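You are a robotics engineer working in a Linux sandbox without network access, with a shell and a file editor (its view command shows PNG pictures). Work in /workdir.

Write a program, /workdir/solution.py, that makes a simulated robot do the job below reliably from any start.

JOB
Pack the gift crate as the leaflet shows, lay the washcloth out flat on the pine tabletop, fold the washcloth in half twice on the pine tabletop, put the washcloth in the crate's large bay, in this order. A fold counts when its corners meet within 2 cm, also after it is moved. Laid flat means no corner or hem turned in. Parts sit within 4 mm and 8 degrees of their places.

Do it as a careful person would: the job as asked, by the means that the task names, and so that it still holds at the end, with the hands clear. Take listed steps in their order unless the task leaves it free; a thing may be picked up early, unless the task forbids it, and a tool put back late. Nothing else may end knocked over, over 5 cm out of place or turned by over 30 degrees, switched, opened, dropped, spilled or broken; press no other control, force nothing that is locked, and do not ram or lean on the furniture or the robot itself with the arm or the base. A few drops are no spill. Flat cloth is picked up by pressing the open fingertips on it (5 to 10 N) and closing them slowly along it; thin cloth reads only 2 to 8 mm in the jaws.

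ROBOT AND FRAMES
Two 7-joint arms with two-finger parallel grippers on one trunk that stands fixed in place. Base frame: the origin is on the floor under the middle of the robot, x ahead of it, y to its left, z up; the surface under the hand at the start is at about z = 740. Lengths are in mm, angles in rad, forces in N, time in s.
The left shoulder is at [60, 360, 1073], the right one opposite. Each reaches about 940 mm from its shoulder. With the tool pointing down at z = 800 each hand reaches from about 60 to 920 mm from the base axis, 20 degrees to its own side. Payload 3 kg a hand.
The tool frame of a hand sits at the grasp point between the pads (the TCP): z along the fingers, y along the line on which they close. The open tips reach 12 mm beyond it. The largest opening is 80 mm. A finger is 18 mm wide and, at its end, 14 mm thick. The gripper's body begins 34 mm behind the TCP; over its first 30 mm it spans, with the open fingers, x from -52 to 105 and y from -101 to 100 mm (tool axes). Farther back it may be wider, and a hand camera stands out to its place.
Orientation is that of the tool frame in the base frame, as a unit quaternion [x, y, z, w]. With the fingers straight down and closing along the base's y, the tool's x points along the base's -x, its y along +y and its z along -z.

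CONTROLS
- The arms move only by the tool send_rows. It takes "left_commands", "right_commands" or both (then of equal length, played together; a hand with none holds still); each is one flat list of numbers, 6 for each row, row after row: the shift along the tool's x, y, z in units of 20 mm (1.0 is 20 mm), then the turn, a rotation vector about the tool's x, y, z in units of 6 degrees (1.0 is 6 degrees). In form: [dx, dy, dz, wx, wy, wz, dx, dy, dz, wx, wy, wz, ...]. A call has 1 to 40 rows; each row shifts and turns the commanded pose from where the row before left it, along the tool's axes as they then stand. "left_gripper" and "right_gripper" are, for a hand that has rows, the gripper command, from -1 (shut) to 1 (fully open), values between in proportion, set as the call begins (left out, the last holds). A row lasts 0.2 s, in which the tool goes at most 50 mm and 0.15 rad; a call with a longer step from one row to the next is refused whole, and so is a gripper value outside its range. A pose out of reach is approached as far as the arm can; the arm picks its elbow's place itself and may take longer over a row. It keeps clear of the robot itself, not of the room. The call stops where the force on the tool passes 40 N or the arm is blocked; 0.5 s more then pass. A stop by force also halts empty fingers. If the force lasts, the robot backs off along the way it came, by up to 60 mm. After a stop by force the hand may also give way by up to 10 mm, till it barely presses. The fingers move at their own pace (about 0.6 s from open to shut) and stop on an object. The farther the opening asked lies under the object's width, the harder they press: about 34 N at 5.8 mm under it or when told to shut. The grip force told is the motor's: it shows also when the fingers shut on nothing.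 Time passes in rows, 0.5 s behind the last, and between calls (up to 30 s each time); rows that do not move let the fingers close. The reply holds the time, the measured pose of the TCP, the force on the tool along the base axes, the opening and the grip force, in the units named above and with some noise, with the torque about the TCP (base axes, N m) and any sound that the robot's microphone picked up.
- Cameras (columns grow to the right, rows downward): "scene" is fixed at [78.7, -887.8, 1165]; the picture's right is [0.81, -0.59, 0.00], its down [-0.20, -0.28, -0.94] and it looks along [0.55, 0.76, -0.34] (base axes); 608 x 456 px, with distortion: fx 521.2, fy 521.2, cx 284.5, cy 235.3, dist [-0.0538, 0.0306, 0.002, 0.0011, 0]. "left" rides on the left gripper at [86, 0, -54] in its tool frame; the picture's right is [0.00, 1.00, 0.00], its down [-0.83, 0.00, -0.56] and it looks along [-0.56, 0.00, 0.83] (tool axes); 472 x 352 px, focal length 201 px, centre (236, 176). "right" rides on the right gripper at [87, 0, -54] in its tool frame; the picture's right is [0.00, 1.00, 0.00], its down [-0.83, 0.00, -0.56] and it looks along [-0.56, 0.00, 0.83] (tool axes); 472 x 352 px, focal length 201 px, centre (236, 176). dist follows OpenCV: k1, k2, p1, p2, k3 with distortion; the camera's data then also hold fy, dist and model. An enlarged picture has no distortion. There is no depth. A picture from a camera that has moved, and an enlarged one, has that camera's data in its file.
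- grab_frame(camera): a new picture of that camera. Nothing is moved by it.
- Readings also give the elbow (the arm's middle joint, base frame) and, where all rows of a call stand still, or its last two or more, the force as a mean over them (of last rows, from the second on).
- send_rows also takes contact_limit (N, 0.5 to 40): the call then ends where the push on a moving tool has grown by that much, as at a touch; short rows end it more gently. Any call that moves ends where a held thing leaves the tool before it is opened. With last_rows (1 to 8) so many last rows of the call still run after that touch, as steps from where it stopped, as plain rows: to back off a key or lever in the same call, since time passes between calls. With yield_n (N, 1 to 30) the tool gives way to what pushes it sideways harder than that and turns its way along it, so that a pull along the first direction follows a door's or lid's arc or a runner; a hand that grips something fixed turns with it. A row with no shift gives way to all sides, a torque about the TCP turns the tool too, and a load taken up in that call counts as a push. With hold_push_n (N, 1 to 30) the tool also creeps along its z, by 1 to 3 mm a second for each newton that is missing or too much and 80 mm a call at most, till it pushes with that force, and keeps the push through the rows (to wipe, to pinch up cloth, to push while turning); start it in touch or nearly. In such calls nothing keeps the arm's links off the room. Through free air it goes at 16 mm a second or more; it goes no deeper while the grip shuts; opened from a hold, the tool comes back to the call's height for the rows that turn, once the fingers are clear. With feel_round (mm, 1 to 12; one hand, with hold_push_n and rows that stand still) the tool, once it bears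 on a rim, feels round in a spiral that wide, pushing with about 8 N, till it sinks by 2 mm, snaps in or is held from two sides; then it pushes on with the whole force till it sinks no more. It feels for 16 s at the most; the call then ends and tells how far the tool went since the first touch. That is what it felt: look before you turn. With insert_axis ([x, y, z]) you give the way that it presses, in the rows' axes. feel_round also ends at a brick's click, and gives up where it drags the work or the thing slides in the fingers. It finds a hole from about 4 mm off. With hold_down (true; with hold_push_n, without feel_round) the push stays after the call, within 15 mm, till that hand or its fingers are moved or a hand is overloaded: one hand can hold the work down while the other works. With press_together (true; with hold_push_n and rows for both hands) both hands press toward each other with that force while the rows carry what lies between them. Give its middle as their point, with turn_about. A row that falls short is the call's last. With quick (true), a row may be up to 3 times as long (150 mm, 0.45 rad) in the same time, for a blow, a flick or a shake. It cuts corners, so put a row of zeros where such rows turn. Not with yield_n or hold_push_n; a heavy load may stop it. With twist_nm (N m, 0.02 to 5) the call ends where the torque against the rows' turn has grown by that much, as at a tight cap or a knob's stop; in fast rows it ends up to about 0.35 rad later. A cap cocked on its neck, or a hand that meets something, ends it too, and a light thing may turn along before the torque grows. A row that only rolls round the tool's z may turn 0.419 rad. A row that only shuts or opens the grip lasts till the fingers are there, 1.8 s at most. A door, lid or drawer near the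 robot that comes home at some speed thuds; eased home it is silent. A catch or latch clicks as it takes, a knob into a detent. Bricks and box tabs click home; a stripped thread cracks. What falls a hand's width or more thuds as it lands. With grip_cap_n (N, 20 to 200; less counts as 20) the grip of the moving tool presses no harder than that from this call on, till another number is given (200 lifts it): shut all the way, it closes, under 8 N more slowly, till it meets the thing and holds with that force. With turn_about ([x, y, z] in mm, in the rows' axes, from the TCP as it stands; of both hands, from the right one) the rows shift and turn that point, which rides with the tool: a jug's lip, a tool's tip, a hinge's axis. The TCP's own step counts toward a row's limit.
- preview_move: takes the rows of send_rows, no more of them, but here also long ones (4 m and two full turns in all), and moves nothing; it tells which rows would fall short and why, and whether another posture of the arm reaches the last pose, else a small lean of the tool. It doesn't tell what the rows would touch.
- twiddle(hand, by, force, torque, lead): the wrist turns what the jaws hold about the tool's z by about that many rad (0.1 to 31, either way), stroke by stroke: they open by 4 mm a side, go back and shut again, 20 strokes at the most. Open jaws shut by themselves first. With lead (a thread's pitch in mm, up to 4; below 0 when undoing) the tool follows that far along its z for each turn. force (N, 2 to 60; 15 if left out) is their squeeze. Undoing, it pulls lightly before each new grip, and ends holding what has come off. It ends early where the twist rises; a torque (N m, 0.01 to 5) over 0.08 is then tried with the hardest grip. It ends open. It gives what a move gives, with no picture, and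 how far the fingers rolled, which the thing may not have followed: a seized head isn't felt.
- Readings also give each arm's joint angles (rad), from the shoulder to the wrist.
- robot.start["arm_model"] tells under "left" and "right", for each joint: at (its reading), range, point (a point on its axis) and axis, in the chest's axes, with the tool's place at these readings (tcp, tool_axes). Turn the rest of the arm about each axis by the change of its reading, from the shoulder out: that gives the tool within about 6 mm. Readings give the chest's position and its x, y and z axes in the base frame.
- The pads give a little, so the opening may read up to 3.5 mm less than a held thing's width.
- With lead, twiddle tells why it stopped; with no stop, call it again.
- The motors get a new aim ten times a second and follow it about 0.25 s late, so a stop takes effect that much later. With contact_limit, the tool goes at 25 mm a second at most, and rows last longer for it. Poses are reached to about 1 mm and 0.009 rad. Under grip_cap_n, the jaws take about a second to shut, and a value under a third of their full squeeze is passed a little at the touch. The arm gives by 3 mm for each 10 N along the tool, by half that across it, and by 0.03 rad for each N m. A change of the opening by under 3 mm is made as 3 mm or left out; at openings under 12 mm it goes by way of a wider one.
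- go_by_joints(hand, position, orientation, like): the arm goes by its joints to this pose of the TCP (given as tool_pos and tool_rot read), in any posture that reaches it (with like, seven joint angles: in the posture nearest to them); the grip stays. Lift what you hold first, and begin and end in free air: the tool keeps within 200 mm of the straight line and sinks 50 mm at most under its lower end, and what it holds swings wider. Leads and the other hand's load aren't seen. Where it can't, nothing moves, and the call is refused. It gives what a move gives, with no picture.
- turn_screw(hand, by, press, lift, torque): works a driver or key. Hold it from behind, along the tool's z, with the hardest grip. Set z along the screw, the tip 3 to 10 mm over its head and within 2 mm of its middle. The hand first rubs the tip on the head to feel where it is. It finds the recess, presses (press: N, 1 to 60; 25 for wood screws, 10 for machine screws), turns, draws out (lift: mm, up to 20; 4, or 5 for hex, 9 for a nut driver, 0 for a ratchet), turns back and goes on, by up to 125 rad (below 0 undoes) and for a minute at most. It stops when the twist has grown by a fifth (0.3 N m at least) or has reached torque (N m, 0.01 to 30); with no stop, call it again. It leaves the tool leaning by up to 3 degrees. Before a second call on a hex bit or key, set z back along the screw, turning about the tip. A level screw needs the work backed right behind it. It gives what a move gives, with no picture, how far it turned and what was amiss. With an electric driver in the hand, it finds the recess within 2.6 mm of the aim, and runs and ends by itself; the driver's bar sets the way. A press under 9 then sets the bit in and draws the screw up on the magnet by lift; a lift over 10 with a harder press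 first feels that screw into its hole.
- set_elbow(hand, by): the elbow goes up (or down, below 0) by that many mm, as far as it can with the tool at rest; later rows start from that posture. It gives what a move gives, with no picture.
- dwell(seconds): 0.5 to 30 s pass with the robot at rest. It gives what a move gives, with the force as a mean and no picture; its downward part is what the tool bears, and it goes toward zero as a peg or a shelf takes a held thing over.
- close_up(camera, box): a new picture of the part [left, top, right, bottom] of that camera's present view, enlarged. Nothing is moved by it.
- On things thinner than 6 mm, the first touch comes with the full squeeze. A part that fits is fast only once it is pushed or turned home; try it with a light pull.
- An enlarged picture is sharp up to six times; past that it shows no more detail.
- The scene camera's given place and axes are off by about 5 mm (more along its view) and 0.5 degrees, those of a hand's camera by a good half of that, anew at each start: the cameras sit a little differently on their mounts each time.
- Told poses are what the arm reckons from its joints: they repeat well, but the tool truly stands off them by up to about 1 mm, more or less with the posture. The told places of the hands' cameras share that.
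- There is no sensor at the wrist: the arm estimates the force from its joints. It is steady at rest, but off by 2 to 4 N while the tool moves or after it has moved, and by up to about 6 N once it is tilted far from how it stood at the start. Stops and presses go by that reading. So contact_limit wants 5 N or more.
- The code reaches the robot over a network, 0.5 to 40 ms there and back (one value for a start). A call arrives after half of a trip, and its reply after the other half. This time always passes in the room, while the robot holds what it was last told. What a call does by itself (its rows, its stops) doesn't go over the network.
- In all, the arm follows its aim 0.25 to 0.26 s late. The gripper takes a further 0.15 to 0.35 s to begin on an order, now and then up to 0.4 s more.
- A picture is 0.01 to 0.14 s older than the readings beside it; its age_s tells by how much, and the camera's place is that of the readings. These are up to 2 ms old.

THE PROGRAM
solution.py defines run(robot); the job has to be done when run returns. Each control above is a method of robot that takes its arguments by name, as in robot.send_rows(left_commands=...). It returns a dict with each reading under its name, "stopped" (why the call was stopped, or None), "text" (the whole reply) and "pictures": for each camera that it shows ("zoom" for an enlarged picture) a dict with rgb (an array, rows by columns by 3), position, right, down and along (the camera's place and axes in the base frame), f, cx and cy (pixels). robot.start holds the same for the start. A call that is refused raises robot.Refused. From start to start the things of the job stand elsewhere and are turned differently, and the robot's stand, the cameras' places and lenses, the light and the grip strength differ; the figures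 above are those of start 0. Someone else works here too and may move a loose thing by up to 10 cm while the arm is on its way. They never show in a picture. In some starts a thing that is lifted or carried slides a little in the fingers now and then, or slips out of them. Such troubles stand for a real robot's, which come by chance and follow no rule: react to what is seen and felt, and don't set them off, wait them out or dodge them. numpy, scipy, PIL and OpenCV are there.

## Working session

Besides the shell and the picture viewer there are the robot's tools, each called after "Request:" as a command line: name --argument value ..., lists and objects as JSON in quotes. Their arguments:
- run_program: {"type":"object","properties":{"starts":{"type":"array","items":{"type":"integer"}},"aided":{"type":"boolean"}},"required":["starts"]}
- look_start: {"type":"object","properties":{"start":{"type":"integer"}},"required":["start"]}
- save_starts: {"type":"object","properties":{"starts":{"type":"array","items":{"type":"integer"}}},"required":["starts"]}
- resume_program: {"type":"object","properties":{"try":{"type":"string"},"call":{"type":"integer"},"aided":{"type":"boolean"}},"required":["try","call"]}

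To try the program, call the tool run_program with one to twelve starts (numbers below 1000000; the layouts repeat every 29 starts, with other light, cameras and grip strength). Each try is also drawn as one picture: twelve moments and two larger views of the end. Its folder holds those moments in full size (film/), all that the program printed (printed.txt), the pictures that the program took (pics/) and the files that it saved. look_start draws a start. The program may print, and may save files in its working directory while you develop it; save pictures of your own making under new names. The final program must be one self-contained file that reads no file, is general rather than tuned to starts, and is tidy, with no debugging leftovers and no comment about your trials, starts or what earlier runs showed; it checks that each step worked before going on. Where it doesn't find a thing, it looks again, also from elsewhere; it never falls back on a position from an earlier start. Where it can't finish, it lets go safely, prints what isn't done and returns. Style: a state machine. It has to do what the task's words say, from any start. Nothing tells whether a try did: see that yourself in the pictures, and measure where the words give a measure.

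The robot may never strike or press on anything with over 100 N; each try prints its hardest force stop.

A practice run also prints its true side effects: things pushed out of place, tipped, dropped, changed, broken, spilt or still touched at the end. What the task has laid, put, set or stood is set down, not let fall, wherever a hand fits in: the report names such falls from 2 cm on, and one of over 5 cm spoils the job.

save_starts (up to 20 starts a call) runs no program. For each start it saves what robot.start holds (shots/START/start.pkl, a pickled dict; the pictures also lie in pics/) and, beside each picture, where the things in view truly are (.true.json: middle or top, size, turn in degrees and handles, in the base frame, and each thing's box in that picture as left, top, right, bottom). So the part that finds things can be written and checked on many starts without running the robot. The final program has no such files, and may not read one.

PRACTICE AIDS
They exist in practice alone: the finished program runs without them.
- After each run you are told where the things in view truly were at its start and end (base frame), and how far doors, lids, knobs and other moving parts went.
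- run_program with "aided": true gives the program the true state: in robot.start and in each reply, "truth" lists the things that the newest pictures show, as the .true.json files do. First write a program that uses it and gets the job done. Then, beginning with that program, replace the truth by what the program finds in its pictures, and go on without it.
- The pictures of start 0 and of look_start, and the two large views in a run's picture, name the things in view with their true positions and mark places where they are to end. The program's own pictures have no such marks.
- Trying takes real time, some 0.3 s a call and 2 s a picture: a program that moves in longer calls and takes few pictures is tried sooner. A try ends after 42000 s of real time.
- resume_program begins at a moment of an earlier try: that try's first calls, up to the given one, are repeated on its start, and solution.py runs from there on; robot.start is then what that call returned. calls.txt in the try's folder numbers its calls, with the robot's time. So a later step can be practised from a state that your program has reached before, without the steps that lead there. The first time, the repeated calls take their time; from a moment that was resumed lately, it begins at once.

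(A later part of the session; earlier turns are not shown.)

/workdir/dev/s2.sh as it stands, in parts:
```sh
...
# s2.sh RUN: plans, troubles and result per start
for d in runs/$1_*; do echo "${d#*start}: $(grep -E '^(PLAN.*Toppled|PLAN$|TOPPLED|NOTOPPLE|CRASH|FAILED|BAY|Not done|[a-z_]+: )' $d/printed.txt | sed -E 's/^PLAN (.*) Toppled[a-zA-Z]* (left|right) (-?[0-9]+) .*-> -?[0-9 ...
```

Request:
run_program --starts '[471,472,473,474,475,476,477,478,479,480,481,482]'

```text
start 471: the program ran to its end; ended at 462 s after 226 calls; force stops 0; side effects: none; picture: runs/066_start471/film.png
truly, at the start (base frame, mm): crate divider middle [646.0, -137.0, 771.0], turned -11.0 degrees; bubble bath bottle middle [522.0, -307.0, 782.0], turned 178.0 degrees; lip balm middle [492.0, -204.0, 769.0], turned 136.0 degrees; guest soap middle [470.0, -142.0, 760.0], turned -84.0 degrees; gift ball middle [445.0, -311.0, 765.0], turned 55.0 degrees; gift ball middle [731.0, -242.0, 765.0], turned 9.0 degrees; gift ball middle [592.0, -256.0, 765.0], turned -121.0 degrees; washcloth middle [574.0, 334.0, 759.0], its own corners [[590.0, 427.0, 743.0], [513.0, 348.0, 743.0], [600.0, 158.0, 743.0], [680.0, 362.0, 744.0]], 37% lying open; pine tabletop top [698.0, 90.0, 740.0], turned -90.0 degrees; crate's large bay top [541.0, 25.0, 745.0], turned -90.0 degrees; divider rest middle [646.0, -137.0, 749.0], turned -101.0 degrees; pine gift crate middle [606.0, 25.0, 760.0], turned -90.0 degrees; leaflet middle [882.0, -100.0, 873.0], turned -90.0 degrees; light switch rocker middle [984.0, -280.0, 1193.0], turned to 7.0 degrees (shut -7.0, open 7.0)
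truly, at the end (base frame, mm): crate divider middle [639.0, 21.0, 772.0], turned -90.0 degrees; bubble bath bottle middle [735.0, 86.0, 806.0], turned -62.0 degrees; lip balm middle [735.0, 36.0, 793.0], turned -179.0 degrees; guest soap middle [734.0, -32.0, 784.0], turned -90.0 degrees; gift ball middle [676.0, 83.0, 789.0], turned 84.0 degrees; gift ball middle [674.0, 20.0, 789.0], turned 38.0 degrees; gift ball middle [675.0, -43.0, 789.0], turned -121.0 degrees; washcloth middle [545.0, 23.0, 759.0], its own corners [[614.0, 91.0, 754.0], [621.0, 89.0, 760.0], [613.0, 90.0, 766.0], [613.0, 89.0, 749.0]], 27% lying open; pine tabletop top [698.0, 90.0, 740.0], turned -90.0 degrees; crate's large bay top [542.0, 22.0, 745.0], turned -90.0 degrees
truly, parts that move: light switch rocker turns from -7 (shut) to 7 (open) degrees: 7 at the start, 7 to 7 on the way, 7 at the end
The job is done.

start 472: the program ran to its end; ended at 449 s after 219 calls; force stops 0; side effects: none; picture: runs/066_start472/film.png
truly, at the start (base frame, mm): crate divider middle [578.0, -180.0, 771.0], turned -9.0 degrees; bubble bath bottle middle [554.0, -353.0, 782.0], turned -114.0 degrees; lip balm middle [723.0, -159.0, 769.0], turned -63.0 degrees; guest soap middle [643.0, -286.0, 760.0], turned 142.0 degrees; gift ball middle [741.0, -301.0, 765.0], turned -163.0 degrees; gift ball middle [554.0, -284.0, 765.0], turned -175.0 degrees; gift ball middle [453.0, -285.0, 765.0], turned 162.0 degrees; washcloth middle [683.0, 290.0, 759.0], its own corners [[698.0, 384.0, 743.0], [621.0, 304.0, 743.0], [711.0, 113.0, 743.0], [789.0, 320.0, 745.0]], 37% lying open; pine tabletop top [748.0, 40.0, 740.0], turned -90.0 degrees; crate's large bay top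 [592.0, -25.0, 745.0], turned -90.0 degrees; divider rest middle [578.0, -180.0, 749.0], turned -99.0 degrees; pine gift crate middle [656.0, -25.0, 760.0], turned -90.0 degrees; leaflet middle [932.0, -150.0, 873.0], turned -90.0 degrees
truly, at the end (base frame, mm): crate divider middle [687.0, -28.0, 772.0], turned -90.0 degrees; bubble bath bottle middle [782.0, 36.0, 806.0], turned -144.0 degrees; lip balm middle [784.0, -12.0, 793.0], turned -138.0 degrees; guest soap middle [784.0, -81.0, 784.0], turned -90.0 degrees; gift ball middle [723.0, 35.0, 789.0], turned -136.0 degrees; gift ball middle [722.0, -29.0, 789.0], turned 65.0 degrees; gift ball middle [722.0, -92.0, 789.0], turned 162.0 degrees; washcloth middle [590.0, -31.0, 759.0], its own corners [[658.0, 39.0, 754.0], [663.0, 34.0, 757.0], [655.0, 35.0, 765.0], [655.0, 38.0, 749.0]], 27% lying open; pine tabletop top [748.0, 40.0, 740.0], turned -90.0 degrees; crate's large bay top [591.0, -28.0, 745.0], turned -90.0 degrees
truly, parts that move: light switch rocker turns from -7 (shut) to 7 (open) degrees: 7 at the start, 7 to 7 on the way, 7 at the end
The job is done.

start 473: the program ran to its end; ended at 530 s after 262 calls; force stops 0; side effects: none; picture: runs/066_start473/film.png
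truly, at the start (base frame, mm): crate divider middle [622.0, -169.0, 771.0], turned 0.0 degrees; bubble bath bottle middle [630.0, -266.0, 782.0], turned -10.0 degrees; lip balm middle [794.0, -242.0, 769.0], turned -160.0 degrees; guest soap middle [676.0, -326.0, 760.0], turned 5.0 degrees; gift ball middle [519.0, -344.0, 765.0], turned -90.0 degrees; gift ball middle [717.0, -261.0, 765.0], turned -46.0 degrees; gift ball middle [535.0, -274.0, 765.0], turned 160.0 degrees; washcloth middle [608.0, 291.0, 759.0], its own corners [[622.0, 379.0, 743.0], [547.0, 304.0, 743.0], [641.0, 116.0, 743.0], [710.0, 320.0, 744.0]], 37% lying open; pine tabletop top [748.0, 40.0, 740.0], turned -90.0 degrees; crate's large bay top [592.0, -25.0, 745.0], turned -90.0 degrees; pine gift crate middle [656.0, -25.0, 760.0], turned -90.0 degrees
truly, at the end (base frame, mm): crate divider middle [688.0, -29.0, 772.0], turned -90.0 degrees; bubble bath bottle middle [783.0, 36.0, 806.0], turned -55.0 degrees; lip balm middle [784.0, -13.0, 793.0], turned -146.0 degrees; guest soap middle [782.0, -81.0, 784.0], turned -90.0 degrees; gift ball middle [725.0, 34.0, 789.0], turned -57.0 degrees; gift ball middle [725.0, -29.0, 789.0], turned -47.0 degrees; gift ball middle [724.0, -93.0, 789.0], turned -154.0 degrees; washcloth middle [594.0, -31.0, 759.0], its own corners [[664.0, 33.0, 754.0], [667.0, 38.0, 759.0], [662.0, 40.0, 765.0], [661.0, 33.0, 749.0]], 27% lying open; pine tabletop top [748.0, 40.0, 740.0], turned -90.0 degrees; crate's large bay top [591.0, -29.0, 745.0], turned -90.0 degrees
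truly, parts that move: light switch rocker turns from -7 (shut) to 7 (open) degrees: 7 at the start, 7 to 7 on the way, 7 at the end
carry: the right hand was stopped on its way: stopped in row 5 (right hand): the held thing left the tool; the commanded pose is now the measured one
The job is done.

start 474: the program ran to its end; ended at 443 s after 219 calls; force stops 0; side effects: none; picture: runs/066_start474/film.png
truly, at the start (base frame, mm): crate divider middle [581.0, -177.0, 771.0], turned -1.0 degrees; bubble bath bottle middle [695.0, -345.0, 782.0], turned 84.0 degrees; lip balm middle [737.0, -166.0, 769.0], turned -31.0 degrees; guest soap middle [575.0, -342.0, 760.0], turned 121.0 degrees; gift ball middle [487.0, -269.0, 765.0], turned 138.0 degrees; gift ball middle [619.0, -262.0, 765.0], turned -113.0 degrees; gift ball middle [435.0, -188.0, 765.0], turned -128.0 degrees; washcloth middle [620.0, 304.0, 760.0], its own corners [[668.0, 400.0, 743.0], [573.0, 339.0, 743.0], [583.0, 139.0, 743.0], [733.0, 281.0, 744.0]], 36% lying open; pine tabletop top [698.0, 40.0, 740.0], turned -90.0 degrees; crate's large bay top [542.0, -25.0, 745.0], turned -90.0 degrees; divider rest middle [581.0, -177.0, 749.0], turned -91.0 degrees; pine gift crate middle [606.0, -25.0, 760.0], turned -90.0 degrees; leaflet middle [882.0, -150.0, 873.0], turned -90.0 degrees
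truly, at the end (base frame, mm): crate divider middle [639.0, -30.0, 772.0], turned -90.0 degrees; bubble bath bottle middle [736.0, 33.0, 806.0], turned 83.0 degrees; lip balm middle [735.0, -17.0, 793.0], turned -31.0 degrees; guest soap middle [734.0, -85.0, 784.0], turned 89.0 degrees; gift ball middle [674.0, 31.0, 789.0], turned -88.0 degrees; gift ball middle [673.0, -32.0, 789.0], turned -54.0 degrees; gift ball middle [673.0, -96.0, 789.0], turned -114.0 degrees; washcloth middle [539.0, -33.0, 759.0], its own corners [[608.0, 36.0, 754.0], [614.0, 31.0, 758.0], [604.0, 33.0, 765.0], [606.0, 35.0, 749.0]], 27% lying open; pine tabletop top [698.0, 40.0, 740.0], turned -90.0 degrees; crate's large bay top [542.0, -31.0, 745.0], turned -90.0 degrees
The job is done.

start 475: the program ran to its end; ended at 535 s after 270 calls; force stops 0; side effects: none; picture: runs/066_start475/film.png
truly, at the start (base frame, mm): crate divider middle [621.0, -168.0, 771.0], turned 0.0 degrees; bubble bath bottle middle [548.0, -231.0, 782.0], turned 125.0 degrees; lip balm middle [632.0, -339.0, 769.0], turned 169.0 degrees; guest soap middle [562.0, -342.0, 760.0], turned -136.0 degrees; gift ball middle [673.0, -269.0, 765.0], turned -64.0 degrees; gift ball middle [414.0, -214.0, 765.0], turned 108.0 degrees; gift ball middle [491.0, -298.0, 765.0], turned -89.0 degrees; washcloth middle [568.0, 300.0, 759.0], its own corners [[618.0, 395.0, 743.0], [520.0, 337.0, 743.0], [531.0, 135.0, 743.0], [684.0, 276.0, 744.0]], 35% lying open; pine tabletop top [698.0, 40.0, 740.0], turned -90.0 degrees; crate's large bay top [542.0, -25.0, 745.0], turned -90.0 degrees; divider rest middle [621.0, -168.0, 749.0], turned -90.0 degrees; pine gift crate middle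 [606.0, -25.0, 760.0], turned -90.0 degrees; leaflet middle [882.0, -150.0, 873.0], turned -90.0 degrees; light switch rocker middle [984.0, -330.0, 1193.0], turned to 7.0 degrees (shut -7.0, open 7.0)
truly, at the end (base frame, mm): crate divider middle [637.0, -29.0, 772.0], turned 90.0 degrees; bubble bath bottle middle [735.0, 36.0, 806.0], turned 126.0 degrees; lip balm middle [734.0, -13.0, 793.0], turned 169.0 degrees; guest soap middle [734.0, -82.0, 784.0], turned -90.0 degrees; gift ball middle [673.0, 33.0, 789.0], turned 41.0 degrees; gift ball middle [673.0, -28.0, 789.0], turned -144.0 degrees; gift ball middle [671.0, -93.0, 789.0], turned -88.0 degrees; washcloth middle [542.0, -31.0, 758.0], its own corners [[610.0, 38.0, 754.0], [617.0, 35.0, 760.0], [608.0, 37.0, 766.0], [609.0, 38.0, 749.0]], 27% lying open; pine tabletop top [698.0, 40.0, 740.0], turned -90.0 degrees; crate's large bay top [541.0, -28.0, 745.0], turned -90.0 degrees
truly, parts that move: light switch rocker turns from -7 (shut) to 7 (open) degrees: 7 at the start, 7 to 7 on the way, 7 at the end
pick: the bottle is not firmly in the jaws
insert: the blue ball does not go in
The job is done.

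start 476: the program ran to its end; ended at 474 s after 241 calls; force stops 0; side effects: none; picture: runs/066_start476/film.png
truly, at the start (base frame, mm): crate divider middle [568.0, -225.0, 771.0], turned -1.0 degrees; bubble bath bottle middle [624.0, -306.0, 782.0], turned 64.0 degrees; lip balm middle [700.0, -259.0, 769.0], turned 155.0 degrees; guest soap middle [643.0, -392.0, 760.0], turned -131.0 degrees; gift ball middle [394.0, -367.0, 765.0], turned -89.0 degrees; gift ball middle [505.0, -313.0, 765.0], turned -57.0 degrees; gift ball middle [410.0, -291.0, 765.0], turned -54.0 degrees; washcloth middle [515.0, 276.0, 759.0], its own corners [[533.0, 366.0, 743.0], [453.0, 290.0, 743.0], [540.0, 103.0, 743.0], [623.0, 309.0, 745.0]], 36% lying open; pine tabletop top [648.0, -10.0, 740.0], turned -90.0 degrees; crate's large bay top [492.0, -75.0, 745.0], turned -90.0 degrees; divider rest middle [568.0, -225.0, 749.0], turned -91.0 degrees; pine gift crate middle [556.0, -75.0, 760.0], turned -90.0 degrees; leaflet middle [832.0, -200.0, 873.0], turned -90.0 degrees
truly, at the end (base frame, mm): crate divider middle [588.0, -78.0, 772.0], turned -90.0 degrees; bubble bath bottle middle [685.0, -13.0, 806.0], turned 64.0 degrees; lip balm middle [686.0, -63.0, 793.0], turned 155.0 degrees; guest soap middle [684.0, -131.0, 784.0], turned -90.0 degrees; gift ball middle [625.0, -16.0, 789.0], turned -45.0 degrees; gift ball middle [624.0, -79.0, 789.0], turned 168.0 degrees; gift ball middle [626.0, -142.0, 789.0], turned -156.0 degrees; washcloth middle [493.0, -87.0, 759.0], its own corners [[558.0, -15.0, 754.0], [568.0, -17.0, 763.0], [554.0, -18.0, 768.0], [559.0, -20.0, 749.0]], 28% lying open; pine tabletop top [648.0, -10.0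, 740.0], turned -90.0 degrees; crate's large bay top [492.0, -79.0, 745.0], turned -90.0 degrees
truly, parts that move: light switch rocker turns from -7 (shut) to 7 (open) degrees: 7 at the start, 7 to 7 on the way, 7 at the end
pick: the green ball is not firmly in the jaws
The job is done.

start 477: the program ran to its end; ended at 535 s after 258 calls; force stops 0; side effects: none; picture: runs/066_start477/film.png
truly, at the start (base frame, mm): crate divider middle [709.0, -216.0, 771.0], turned 1.0 degrees; bubble bath bottle middle [548.0, -234.0, 782.0], turned 6.0 degrees; lip balm middle [466.0, -395.0, 769.0], turned -38.0 degrees; guest soap middle [538.0, -307.0, 760.0], turned -90.0 degrees; gift ball middle [523.0, -393.0, 765.0], turned -84.0 degrees; gift ball middle [758.0, -309.0, 765.0], turned 123.0 degrees; gift ball middle [475.0, -242.0, 765.0], turned -166.0 degrees; washcloth middle [716.0, 263.0, 760.0], its own corners [[741.0, 347.0, 743.0], [656.0, 281.0, 744.0], [731.0, 89.0, 743.0], [823.0, 279.0, 743.0]], 36% lying open; pine tabletop top [748.0, -10.0, 740.0], turned -90.0 degrees; crate's large bay top [592.0, -75.0, 745.0], turned -90.0 degrees; divider rest middle [709.0, -216.0, 749.0], turned -89.0 degrees; pine gift crate middle [656.0, -75.0, 760.0], turned -90.0 degrees
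truly, at the end (base frame, mm): crate divider middle [689.0, -82.0, 772.0], turned 90.0 degrees; bubble bath bottle middle [787.0, -15.0, 806.0], turned 36.0 degrees; lip balm middle [787.0, -65.0, 793.0], turned -158.0 degrees; guest soap middle [786.0, -134.0, 784.0], turned 89.0 degrees; gift ball middle [727.0, -19.0, 789.0], turned -54.0 degrees; gift ball middle [725.0, -82.0, 789.0], turned 122.0 degrees; gift ball middle [724.0, -145.0, 789.0], turned -136.0 degrees; washcloth middle [594.0, -84.0, 759.0], its own corners [[660.0, -15.0, 754.0], [667.0, -15.0, 760.0], [662.0, -16.0, 766.0], [659.0, -16.0, 749.0]], 26% lying open; pine tabletop top [748.0, -10.0, 740.0], turned -90.0 degrees; crate's large bay top [593.0, -81.0, 745.0], turned -90.0 degrees
spread: the right hand has no proper hold of the washcloth
The job is done.

start 478: the program ran to its end; ended at 520 s after 255 calls; force stops 0; side effects: none; picture: runs/066_start478/film.png
truly, at the start (base frame, mm): crate divider middle [693.0, -186.0, 771.0], turned 0.0 degrees; bubble bath bottle middle [716.0, -275.0, 782.0], turned 66.0 degrees; lip balm middle [571.0, -158.0, 769.0], turned 84.0 degrees; guest soap middle [849.0, -340.0, 760.0], turned 101.0 degrees; gift ball middle [638.0, -289.0, 765.0], turned -86.0 degrees; gift ball middle [827.0, -249.0, 765.0], turned 129.0 degrees; gift ball middle [559.0, -255.0, 765.0], turned -77.0 degrees; washcloth middle [726.0, 301.0, 759.0], its own corners [[738.0, 395.0, 743.0], [663.0, 314.0, 743.0], [757.0, 129.0, 743.0], [835.0, 338.0, 744.0]], 38% lying open; pine tabletop top [798.0, 40.0, 740.0], turned -90.0 degrees; crate's large bay top [642.0, -25.0, 745.0], turned -90.0 degrees; divider rest middle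 [693.0, -186.0, 749.0], turned -90.0 degrees
truly, at the end (base frame, mm): crate divider middle [738.0, -27.0, 772.0], turned -90.0 degrees; bubble bath bottle middle [834.0, 40.0, 806.0], turned 170.0 degrees; lip balm middle [833.0, -11.0, 793.0], turned 174.0 degrees; guest soap middle [833.0, -79.0, 784.0], turned 90.0 degrees; gift ball middle [774.0, 37.0, 789.0], turned -77.0 degrees; gift ball middle [773.0, -27.0, 789.0], turned 127.0 degrees; gift ball middle [774.0, -90.0, 789.0], turned -91.0 degrees; washcloth middle [643.0, -30.0, 759.0], its own corners [[711.0, 38.0, 754.0], [720.0, 35.0, 759.0], [714.0, 36.0, 766.0], [708.0, 37.0, 749.0]], 27% lying open; pine tabletop top [798.0, 40.0, 740.0], turned -90.0 degrees; crate's large bay top [641.0, -27.0, 745.0], turned -90.0 degrees
set_down: the right hand was stopped on its way: stopped in row 14 (right hand): the held thing left the tool; the commanded pose is now the measured one
The job is done.

start 479: the program ran to its end; ended at 526 s after 247 calls; force stops 0; side effects: none; picture: runs/066_start479/film.png
truly, at the start (base frame, mm): crate divider middle [701.0, -72.0, 771.0], turned -6.0 degrees; bubble bath bottle middle [739.0, -204.0, 782.0], turned 50.0 degrees; lip balm middle [652.0, -136.0, 769.0], turned -178.0 degrees; guest soap middle [831.0, -220.0, 760.0], turned 45.0 degrees; gift ball middle [540.0, -236.0, 765.0], turned -83.0 degrees; gift ball middle [660.0, -220.0, 765.0], turned -6.0 degrees; gift ball middle [823.0, -139.0, 765.0], turned -85.0 degrees; washcloth middle [686.0, 403.0, 759.0], its own corners [[700.0, 491.0, 743.0], [626.0, 417.0, 743.0], [715.0, 228.0, 743.0], [791.0, 433.0, 744.0]], 37% lying open; pine tabletop top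 [798.0, 140.0, 740.0], turned -90.0 degrees; crate's large bay top [641.0, 75.0, 745.0], turned -90.0 degrees; divider rest middle [701.0, -72.0, 749.0], turned -96.0 degrees; pine gift crate middle [706.0, 75.0, 760.0], turned -90.0 degrees; leaflet middle [982.0, -50.0, 873.0], turned -90.0 degrees
truly, at the end (base frame, mm): crate divider middle [739.0, 68.0, 772.0], turned 90.0 degrees; bubble bath bottle middle [834.0, 134.0, 806.0], turned 140.0 degrees; lip balm middle [834.0, 83.0, 793.0], turned -178.0 degrees; guest soap middle [835.0, 15.0, 784.0], turned 90.0 degrees; gift ball middle [776.0, 130.0, 789.0], turned -68.0 degrees; gift ball middle [776.0, 68.0, 789.0], turned -111.0 degrees; gift ball middle [774.0, 5.0, 789.0], turned -55.0 degrees; washcloth middle [644.0, 65.0, 759.0], its own corners [[711.0, 137.0, 754.0], [720.0, 130.0, 758.0], [710.0, 131.0, 765.0], [709.0, 136.0, 749.0]], 27% lying open; pine tabletop top [798.0, 140.0, 740.0], turned -90.0 degrees; crate's large bay top [642.0, 68.0, 745.0], turned -90.0 degrees
truly, parts that move: light switch rocker turns from -7 (shut) to 7 (open) degrees: 7 at the start, 7 to 7 on the way, 7 at the end
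The job is done.

start 480: the program ran to its end; ended at 450 s after 229 calls; force stops 0; side effects: none; picture: runs/066_start480/film.png
truly, at the start (base frame, mm): crate divider middle [623.0, -223.0, 771.0], turned 1.0 degrees; bubble bath bottle middle [657.0, -386.0, 782.0], turned -54.0 degrees; lip balm middle [713.0, -326.0, 769.0], turned -30.0 degrees; guest soap middle [631.0, -312.0, 760.0], turned -115.0 degrees; gift ball middle [450.0, -240.0, 765.0], turned 12.0 degrees; gift ball middle [543.0, -363.0, 765.0], turned 12.0 degrees; gift ball middle [462.0, -327.0, 765.0], turned 21.0 degrees; washcloth middle [574.0, 224.0, 759.0], its own corners [[586.0, 319.0, 743.0], [512.0, 237.0, 743.0], [606.0, 49.0, 743.0], [682.0, 254.0, 746.0]], 37% lying open; pine tabletop top [698.0, -10.0, 740.0], turned -90.0 degrees; crate's large bay top [542.0, -75.0, 745.0], turned -90.0 degrees; divider rest middle [623.0, -223.0, 749.0], turned -89.0 degrees; leaflet middle [882.0, -200.0, 873.0], turned -90.0 degrees; pine gift crate middle [606.0, -75.0, 760.0], turned -90.0 degrees; light switch rocker middle [984.0, -380.0, 1193.0], turned to 7.0 degrees (shut -7.0, open 7.0)
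truly, at the end (base frame, mm): crate divider middle [636.0, -77.0, 772.0], turned 89.0 degrees; bubble bath bottle middle [734.0, -13.0, 806.0], turned -54.0 degrees; lip balm middle [734.0, -62.0, 793.0], turned -31.0 degrees; guest soap middle [732.0, -132.0, 784.0], turned 90.0 degrees; gift ball middle [674.0, -14.0, 789.0], turned 147.0 degrees; gift ball middle [671.0, -78.0, 789.0], turned -93.0 degrees; gift ball middle [671.0, -142.0, 789.0], turned 21.0 degrees; washcloth middle [538.0, -78.0, 758.0], its own corners [[609.0, -11.0, 754.0], [613.0, -13.0, 760.0], [605.0, -12.0, 766.0], [608.0, -12.0, 749.0]], 27% lying open; pine tabletop top [698.0, -10.0, 740.0], turned -90.0 degrees; crate's large bay top [540.0, -77.0, 745.0], turned -91.0 degrees
truly, parts that move: light switch rocker turns from -7 (shut) to 7 (open) degrees: 7 at the start, 7 to 7 on the way, 7 at the end
The job is done.

start 481: the program ran to its end; ended at 461 s after 227 calls; force stops 0; side effects: none; picture: runs/066_start481/film.png
truly, at the start (base frame, mm): crate divider middle [648.0, -135.0, 771.0], turned 0.0 degrees; bubble bath bottle middle [492.0, -121.0, 782.0], turned 166.0 degrees; lip balm middle [469.0, -241.0, 769.0], turned -8.0 degrees; guest soap middle [775.0, -225.0, 760.0], turned -158.0 degrees; gift ball middle [534.0, -292.0, 765.0], turned -165.0 degrees; gift ball middle [688.0, -262.0, 765.0], turned 90.0 degrees; gift ball middle [579.0, -207.0, 765.0], turned -136.0 degrees; washcloth middle [667.0, 382.0, 758.0], its own corners [[655.0, 479.0, 743.0], [603.0, 388.0, 743.0], [716.0, 218.0, 743.0], [766.0, 442.0, 745.0]], 37% lying open; pine tabletop top [748.0, 90.0, 740.0], turned -90.0 degrees; crate's large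 bay top [592.0, 25.0, 745.0], turned -90.0 degrees; divider rest middle [648.0, -135.0, 749.0], turned -90.0 degrees; pine gift crate middle [656.0, 25.0, 760.0], turned -90.0 degrees; leaflet middle [932.0, -100.0, 873.0], turned -90.0 degrees
truly, at the end (base frame, mm): crate divider middle [687.0, 20.0, 772.0], turned 90.0 degrees; bubble bath bottle middle [782.0, 85.0, 806.0], turned 150.0 degrees; lip balm middle [782.0, 36.0, 793.0], turned 67.0 degrees; guest soap middle [783.0, -33.0, 784.0], turned -90.0 degrees; gift ball middle [722.0, 82.0, 789.0], turned -29.0 degrees; gift ball middle [722.0, 19.0, 789.0], turned 105.0 degrees; gift ball middle [723.0, -45.0, 789.0], turned -107.0 degrees; washcloth middle [594.0, 16.0, 758.0], its own corners [[662.0, 86.0, 754.0], [668.0, 82.0, 759.0], [660.0, 83.0, 765.0], [661.0, 84.0, 749.0]], 27% lying open; pine tabletop top [748.0, 90.0, 740.0], turned -90.0 degrees; crate's large bay top [591.0, 19.0, 745.0], turned -90.0 degrees
truly, parts that move: light switch rocker turns from -7 (shut) to 7 (open) degrees: 7 at the start, 7 to 7 on the way, 7 at the end
The job is done.

start 482: the program ran to its end; ended at 461 s after 226 calls; force stops 0; side effects: none; picture: runs/066_start482/film.png
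truly, at the start (base frame, mm): crate divider middle [550.0, -233.0, 771.0], turned 3.0 degrees; bubble bath bottle middle [541.0, -388.0, 782.0], turned -124.0 degrees; lip balm middle [548.0, -289.0, 769.0], turned 47.0 degrees; guest soap middle [626.0, -349.0, 760.0], turned -175.0 degrees; gift ball middle [404.0, -381.0, 765.0], turned 165.0 degrees; gift ball middle [648.0, -421.0, 765.0], turned 108.0 degrees; gift ball middle [402.0, -274.0, 765.0], turned -47.0 degrees; washcloth middle [590.0, 250.0, 759.0], its own corners [[563.0, 345.0, 743.0], [525.0, 239.0, 743.0], [696.0, 108.0, 743.0], [680.0, 326.0, 744.0]], 39% lying open; pine tabletop top [648.0, -10.0, 740.0], turned -90.0 degrees; crate's large bay top [492.0, -75.0, 745.0], turned -90.0 degrees; divider rest middle [550.0, -233.0, 749.0], turned -87.0 degrees; pine gift crate middle [556.0, -75.0, 760.0], turned -90.0 degrees
truly, at the end (base frame, mm): crate divider middle [587.0, -80.0, 772.0], turned 90.0 degrees; bubble bath bottle middle [683.0, -15.0, 806.0], turned -124.0 degrees; lip balm middle [684.0, -65.0, 793.0], turned 105.0 degrees; guest soap middle [683.0, -133.0, 784.0], turned 90.0 degrees; gift ball middle [623.0, -17.0, 789.0], turned -151.0 degrees; gift ball middle [624.0, -80.0, 789.0], turned 92.0 degrees; gift ball middle [623.0, -144.0, 789.0], turned -16.0 degrees; washcloth middle [492.0, -86.0, 758.0], its own corners [[560.0, -15.0, 755.0], [568.0, -18.0, 764.0], [555.0, -19.0, 767.0], [560.0, -17.0, 749.0]], 28% lying open; pine tabletop top [648.0, -10.0, 740.0], turned -90.0 degrees; crate's large bay top [491.0, -80.0, 745.0], turned -90.0 degrees
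truly, parts that move: light switch rocker turns from -7 (shut) to 7 (open) degrees: 7 at the start, 7 to 7 on the way, 7 at the end
The job is done.
```

```bash
cd /workdir; cmp solution.py tmp/sol_065.py && cmp solution.py runs/066_start482/solution.py && echo "final == tried"; python3 - <<'EOF'
import numpy as np
C={471:[[614,91,754],[621,89,760],[613,90,766],[613,89,749]],472:[[658,39,754],[663,34,757],[655,35,765],[655,38,749]],473:[[664,33,754],[667,38,759],[662,40,765],[661,33,749]],474:[[608,36,754],[614,31,758],[604,33,765],[606,35,749]],475:[[610,38,754],[617,35,760],[608,37,766],[609,38,749]],476:[[558,-15,754],[568,-17,763],[554,-18,768],[559,-20,749]],477:[[660,-15,754],[667,-15,760],[662,-16,766],[659,-16,749]],478:[[711,38,754],[720,35,759],[714,36,766],[708,37,749]],479:[[711,137,754],[720,130,758],[710,131,765],[709,136,749]],480:[[609,-11,754],[613,-13,760],[605,-12,766],[608,-12,749]],481:[[662,86,754],[668,82,759],[660,83,765],[661,84,749]],482:[[560,-15,755],[568,-18,764],[555,-19,767],[560,-17,749]]}
for k,c in C.items():
    c=np.array(c,float); d=c[:,None]-c
    print(k,np.linalg.norm(d[...,:2],axis=2).max().round(1),np.linalg.norm(d,axis=2).max().round(1))
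EOF
echo; for d in runs/06[56]_*; do echo "${d#*start}: $(grep -v 'job is done' $d/printed.txt | sed -E 's/ was stopped.*held thing.*/ SLIP/; s/a move with the washcloth.*held thing.*/cloth SLIP/' | tr '\n' '|' | cut -c1-260)"; done
echo; grep -nE "open\(|pickle|truth|\.true|import os|TODO|imwrite|start [0-9]|run [0-9]" solution.py | head; grep -nE "^(import|from) " solution.py; grep -n "print(" solution.py; awk 'length>120' solution.py | wc -l; python3 -m pyflakes solution.py 2>&1 | head -5
```

```text
final == tried
471 8.1 17.0
472 8.9 16.3
473 7.8 17.5
474 10.2 16.2
475 9.2 17.1
476 14.0 19.7
477 8.1 17.3
478 12.2 18.1
479 12.5 16.8
480 8.1 17.3
481 8.1 16.1
482 13.0 18.8

459: 
460: 
461: 
462: 
463: 
464: insert: the lip balm does not go in|spread: cloth SLIP|spread: the hands cannot both get at the hem|spread: the right hand has no proper hold of the washcloth|spread: the right hand has no proper hold of the washcloth|spread: it did not work to lay the washclo
465: carry: the right hand SLIP|pick: the soap is not where it was|
466: insert: the lip balm does not go in|pick: the blue ball is not firmly in the jaws|pick: the blue ball is not where it was|
467: spread: the right hand has no proper hold of the washcloth|
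468: pick: the soap is not where it was|pick: the soap is not firmly in the jaws|
469: 
470: spread: the left hand has no proper hold of the washcloth|spread: the hands cannot both get at the hem|spread: it did not work to lay the washcloth flat|spread: it did not work to lay the washcloth flat|
471: 
472: 
473: carry: the right hand SLIP|
474: 
475: pick: the bottle is not firmly in the jaws|insert: the blue ball does not go in|
476: pick: the green ball is not firmly in the jaws|
477: spread: the right hand has no proper hold of the washcloth|
478: set_down: the right hand SLIP|
479: 
480: 
481: 
482: 

1886:    def is_open(self):
2249:            if shape.is_flat() and self.table.holds(shape.line).all() or not shape.is_open():
2251:        if shape.is_open():
1:import collections
2:import contextlib
3:import functools
4:import itertools
6:import cv2
7:import numpy as np
8:from scipy import ndimage
9:from scipy.optimize import least_squares
10:from scipy.spatial.transform import Rotation
2393:                print(f"{state.__name__}: {trouble}")
2398:        print("Not done: " + ", ".join(undone) if undone else "The job is done.")
0
python3.13: No module named pyflakes
```

View /workdir/runs/066_start476/film.png

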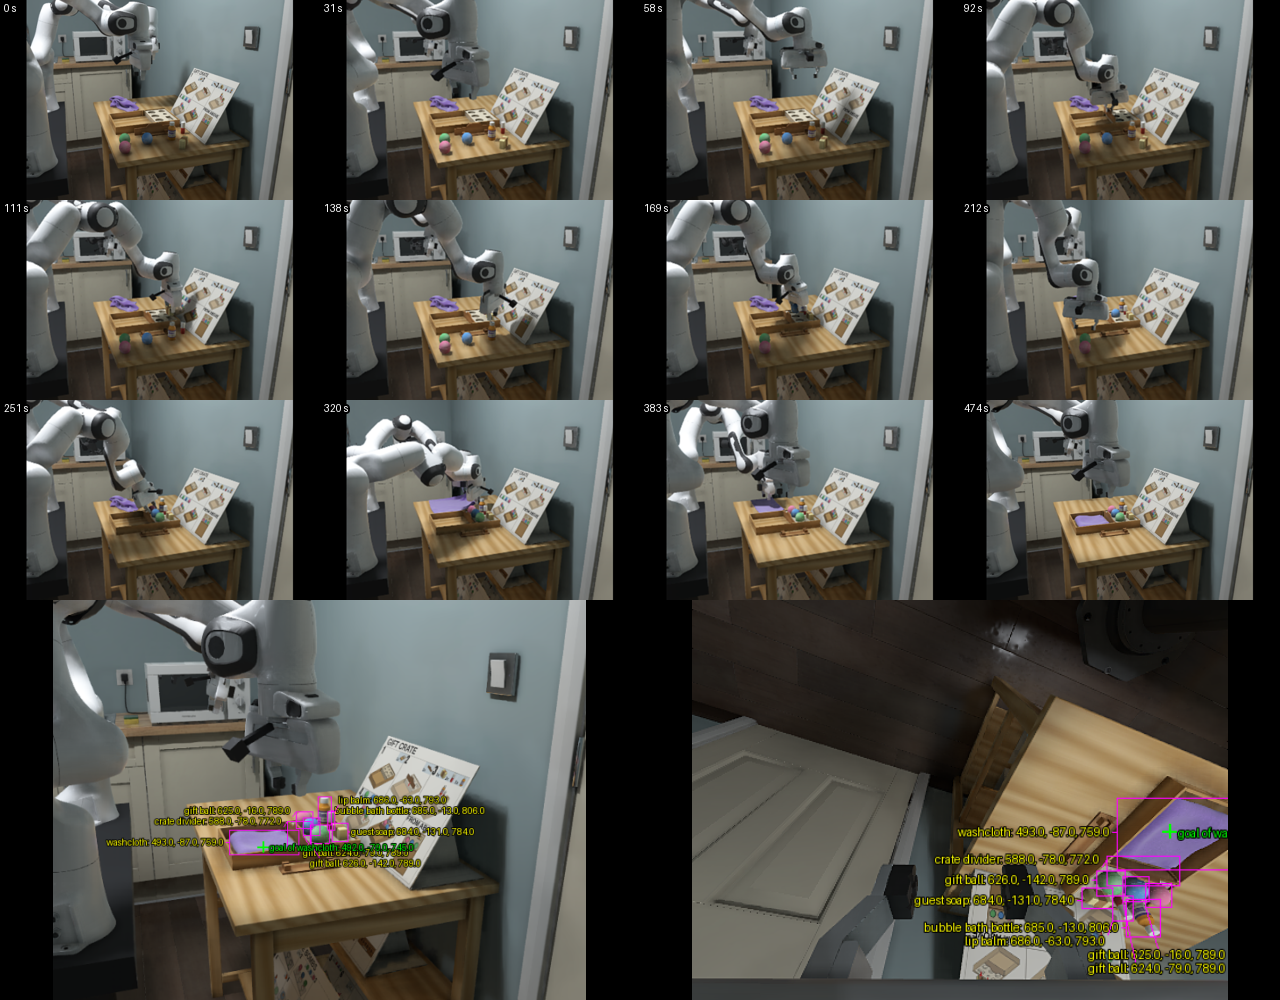

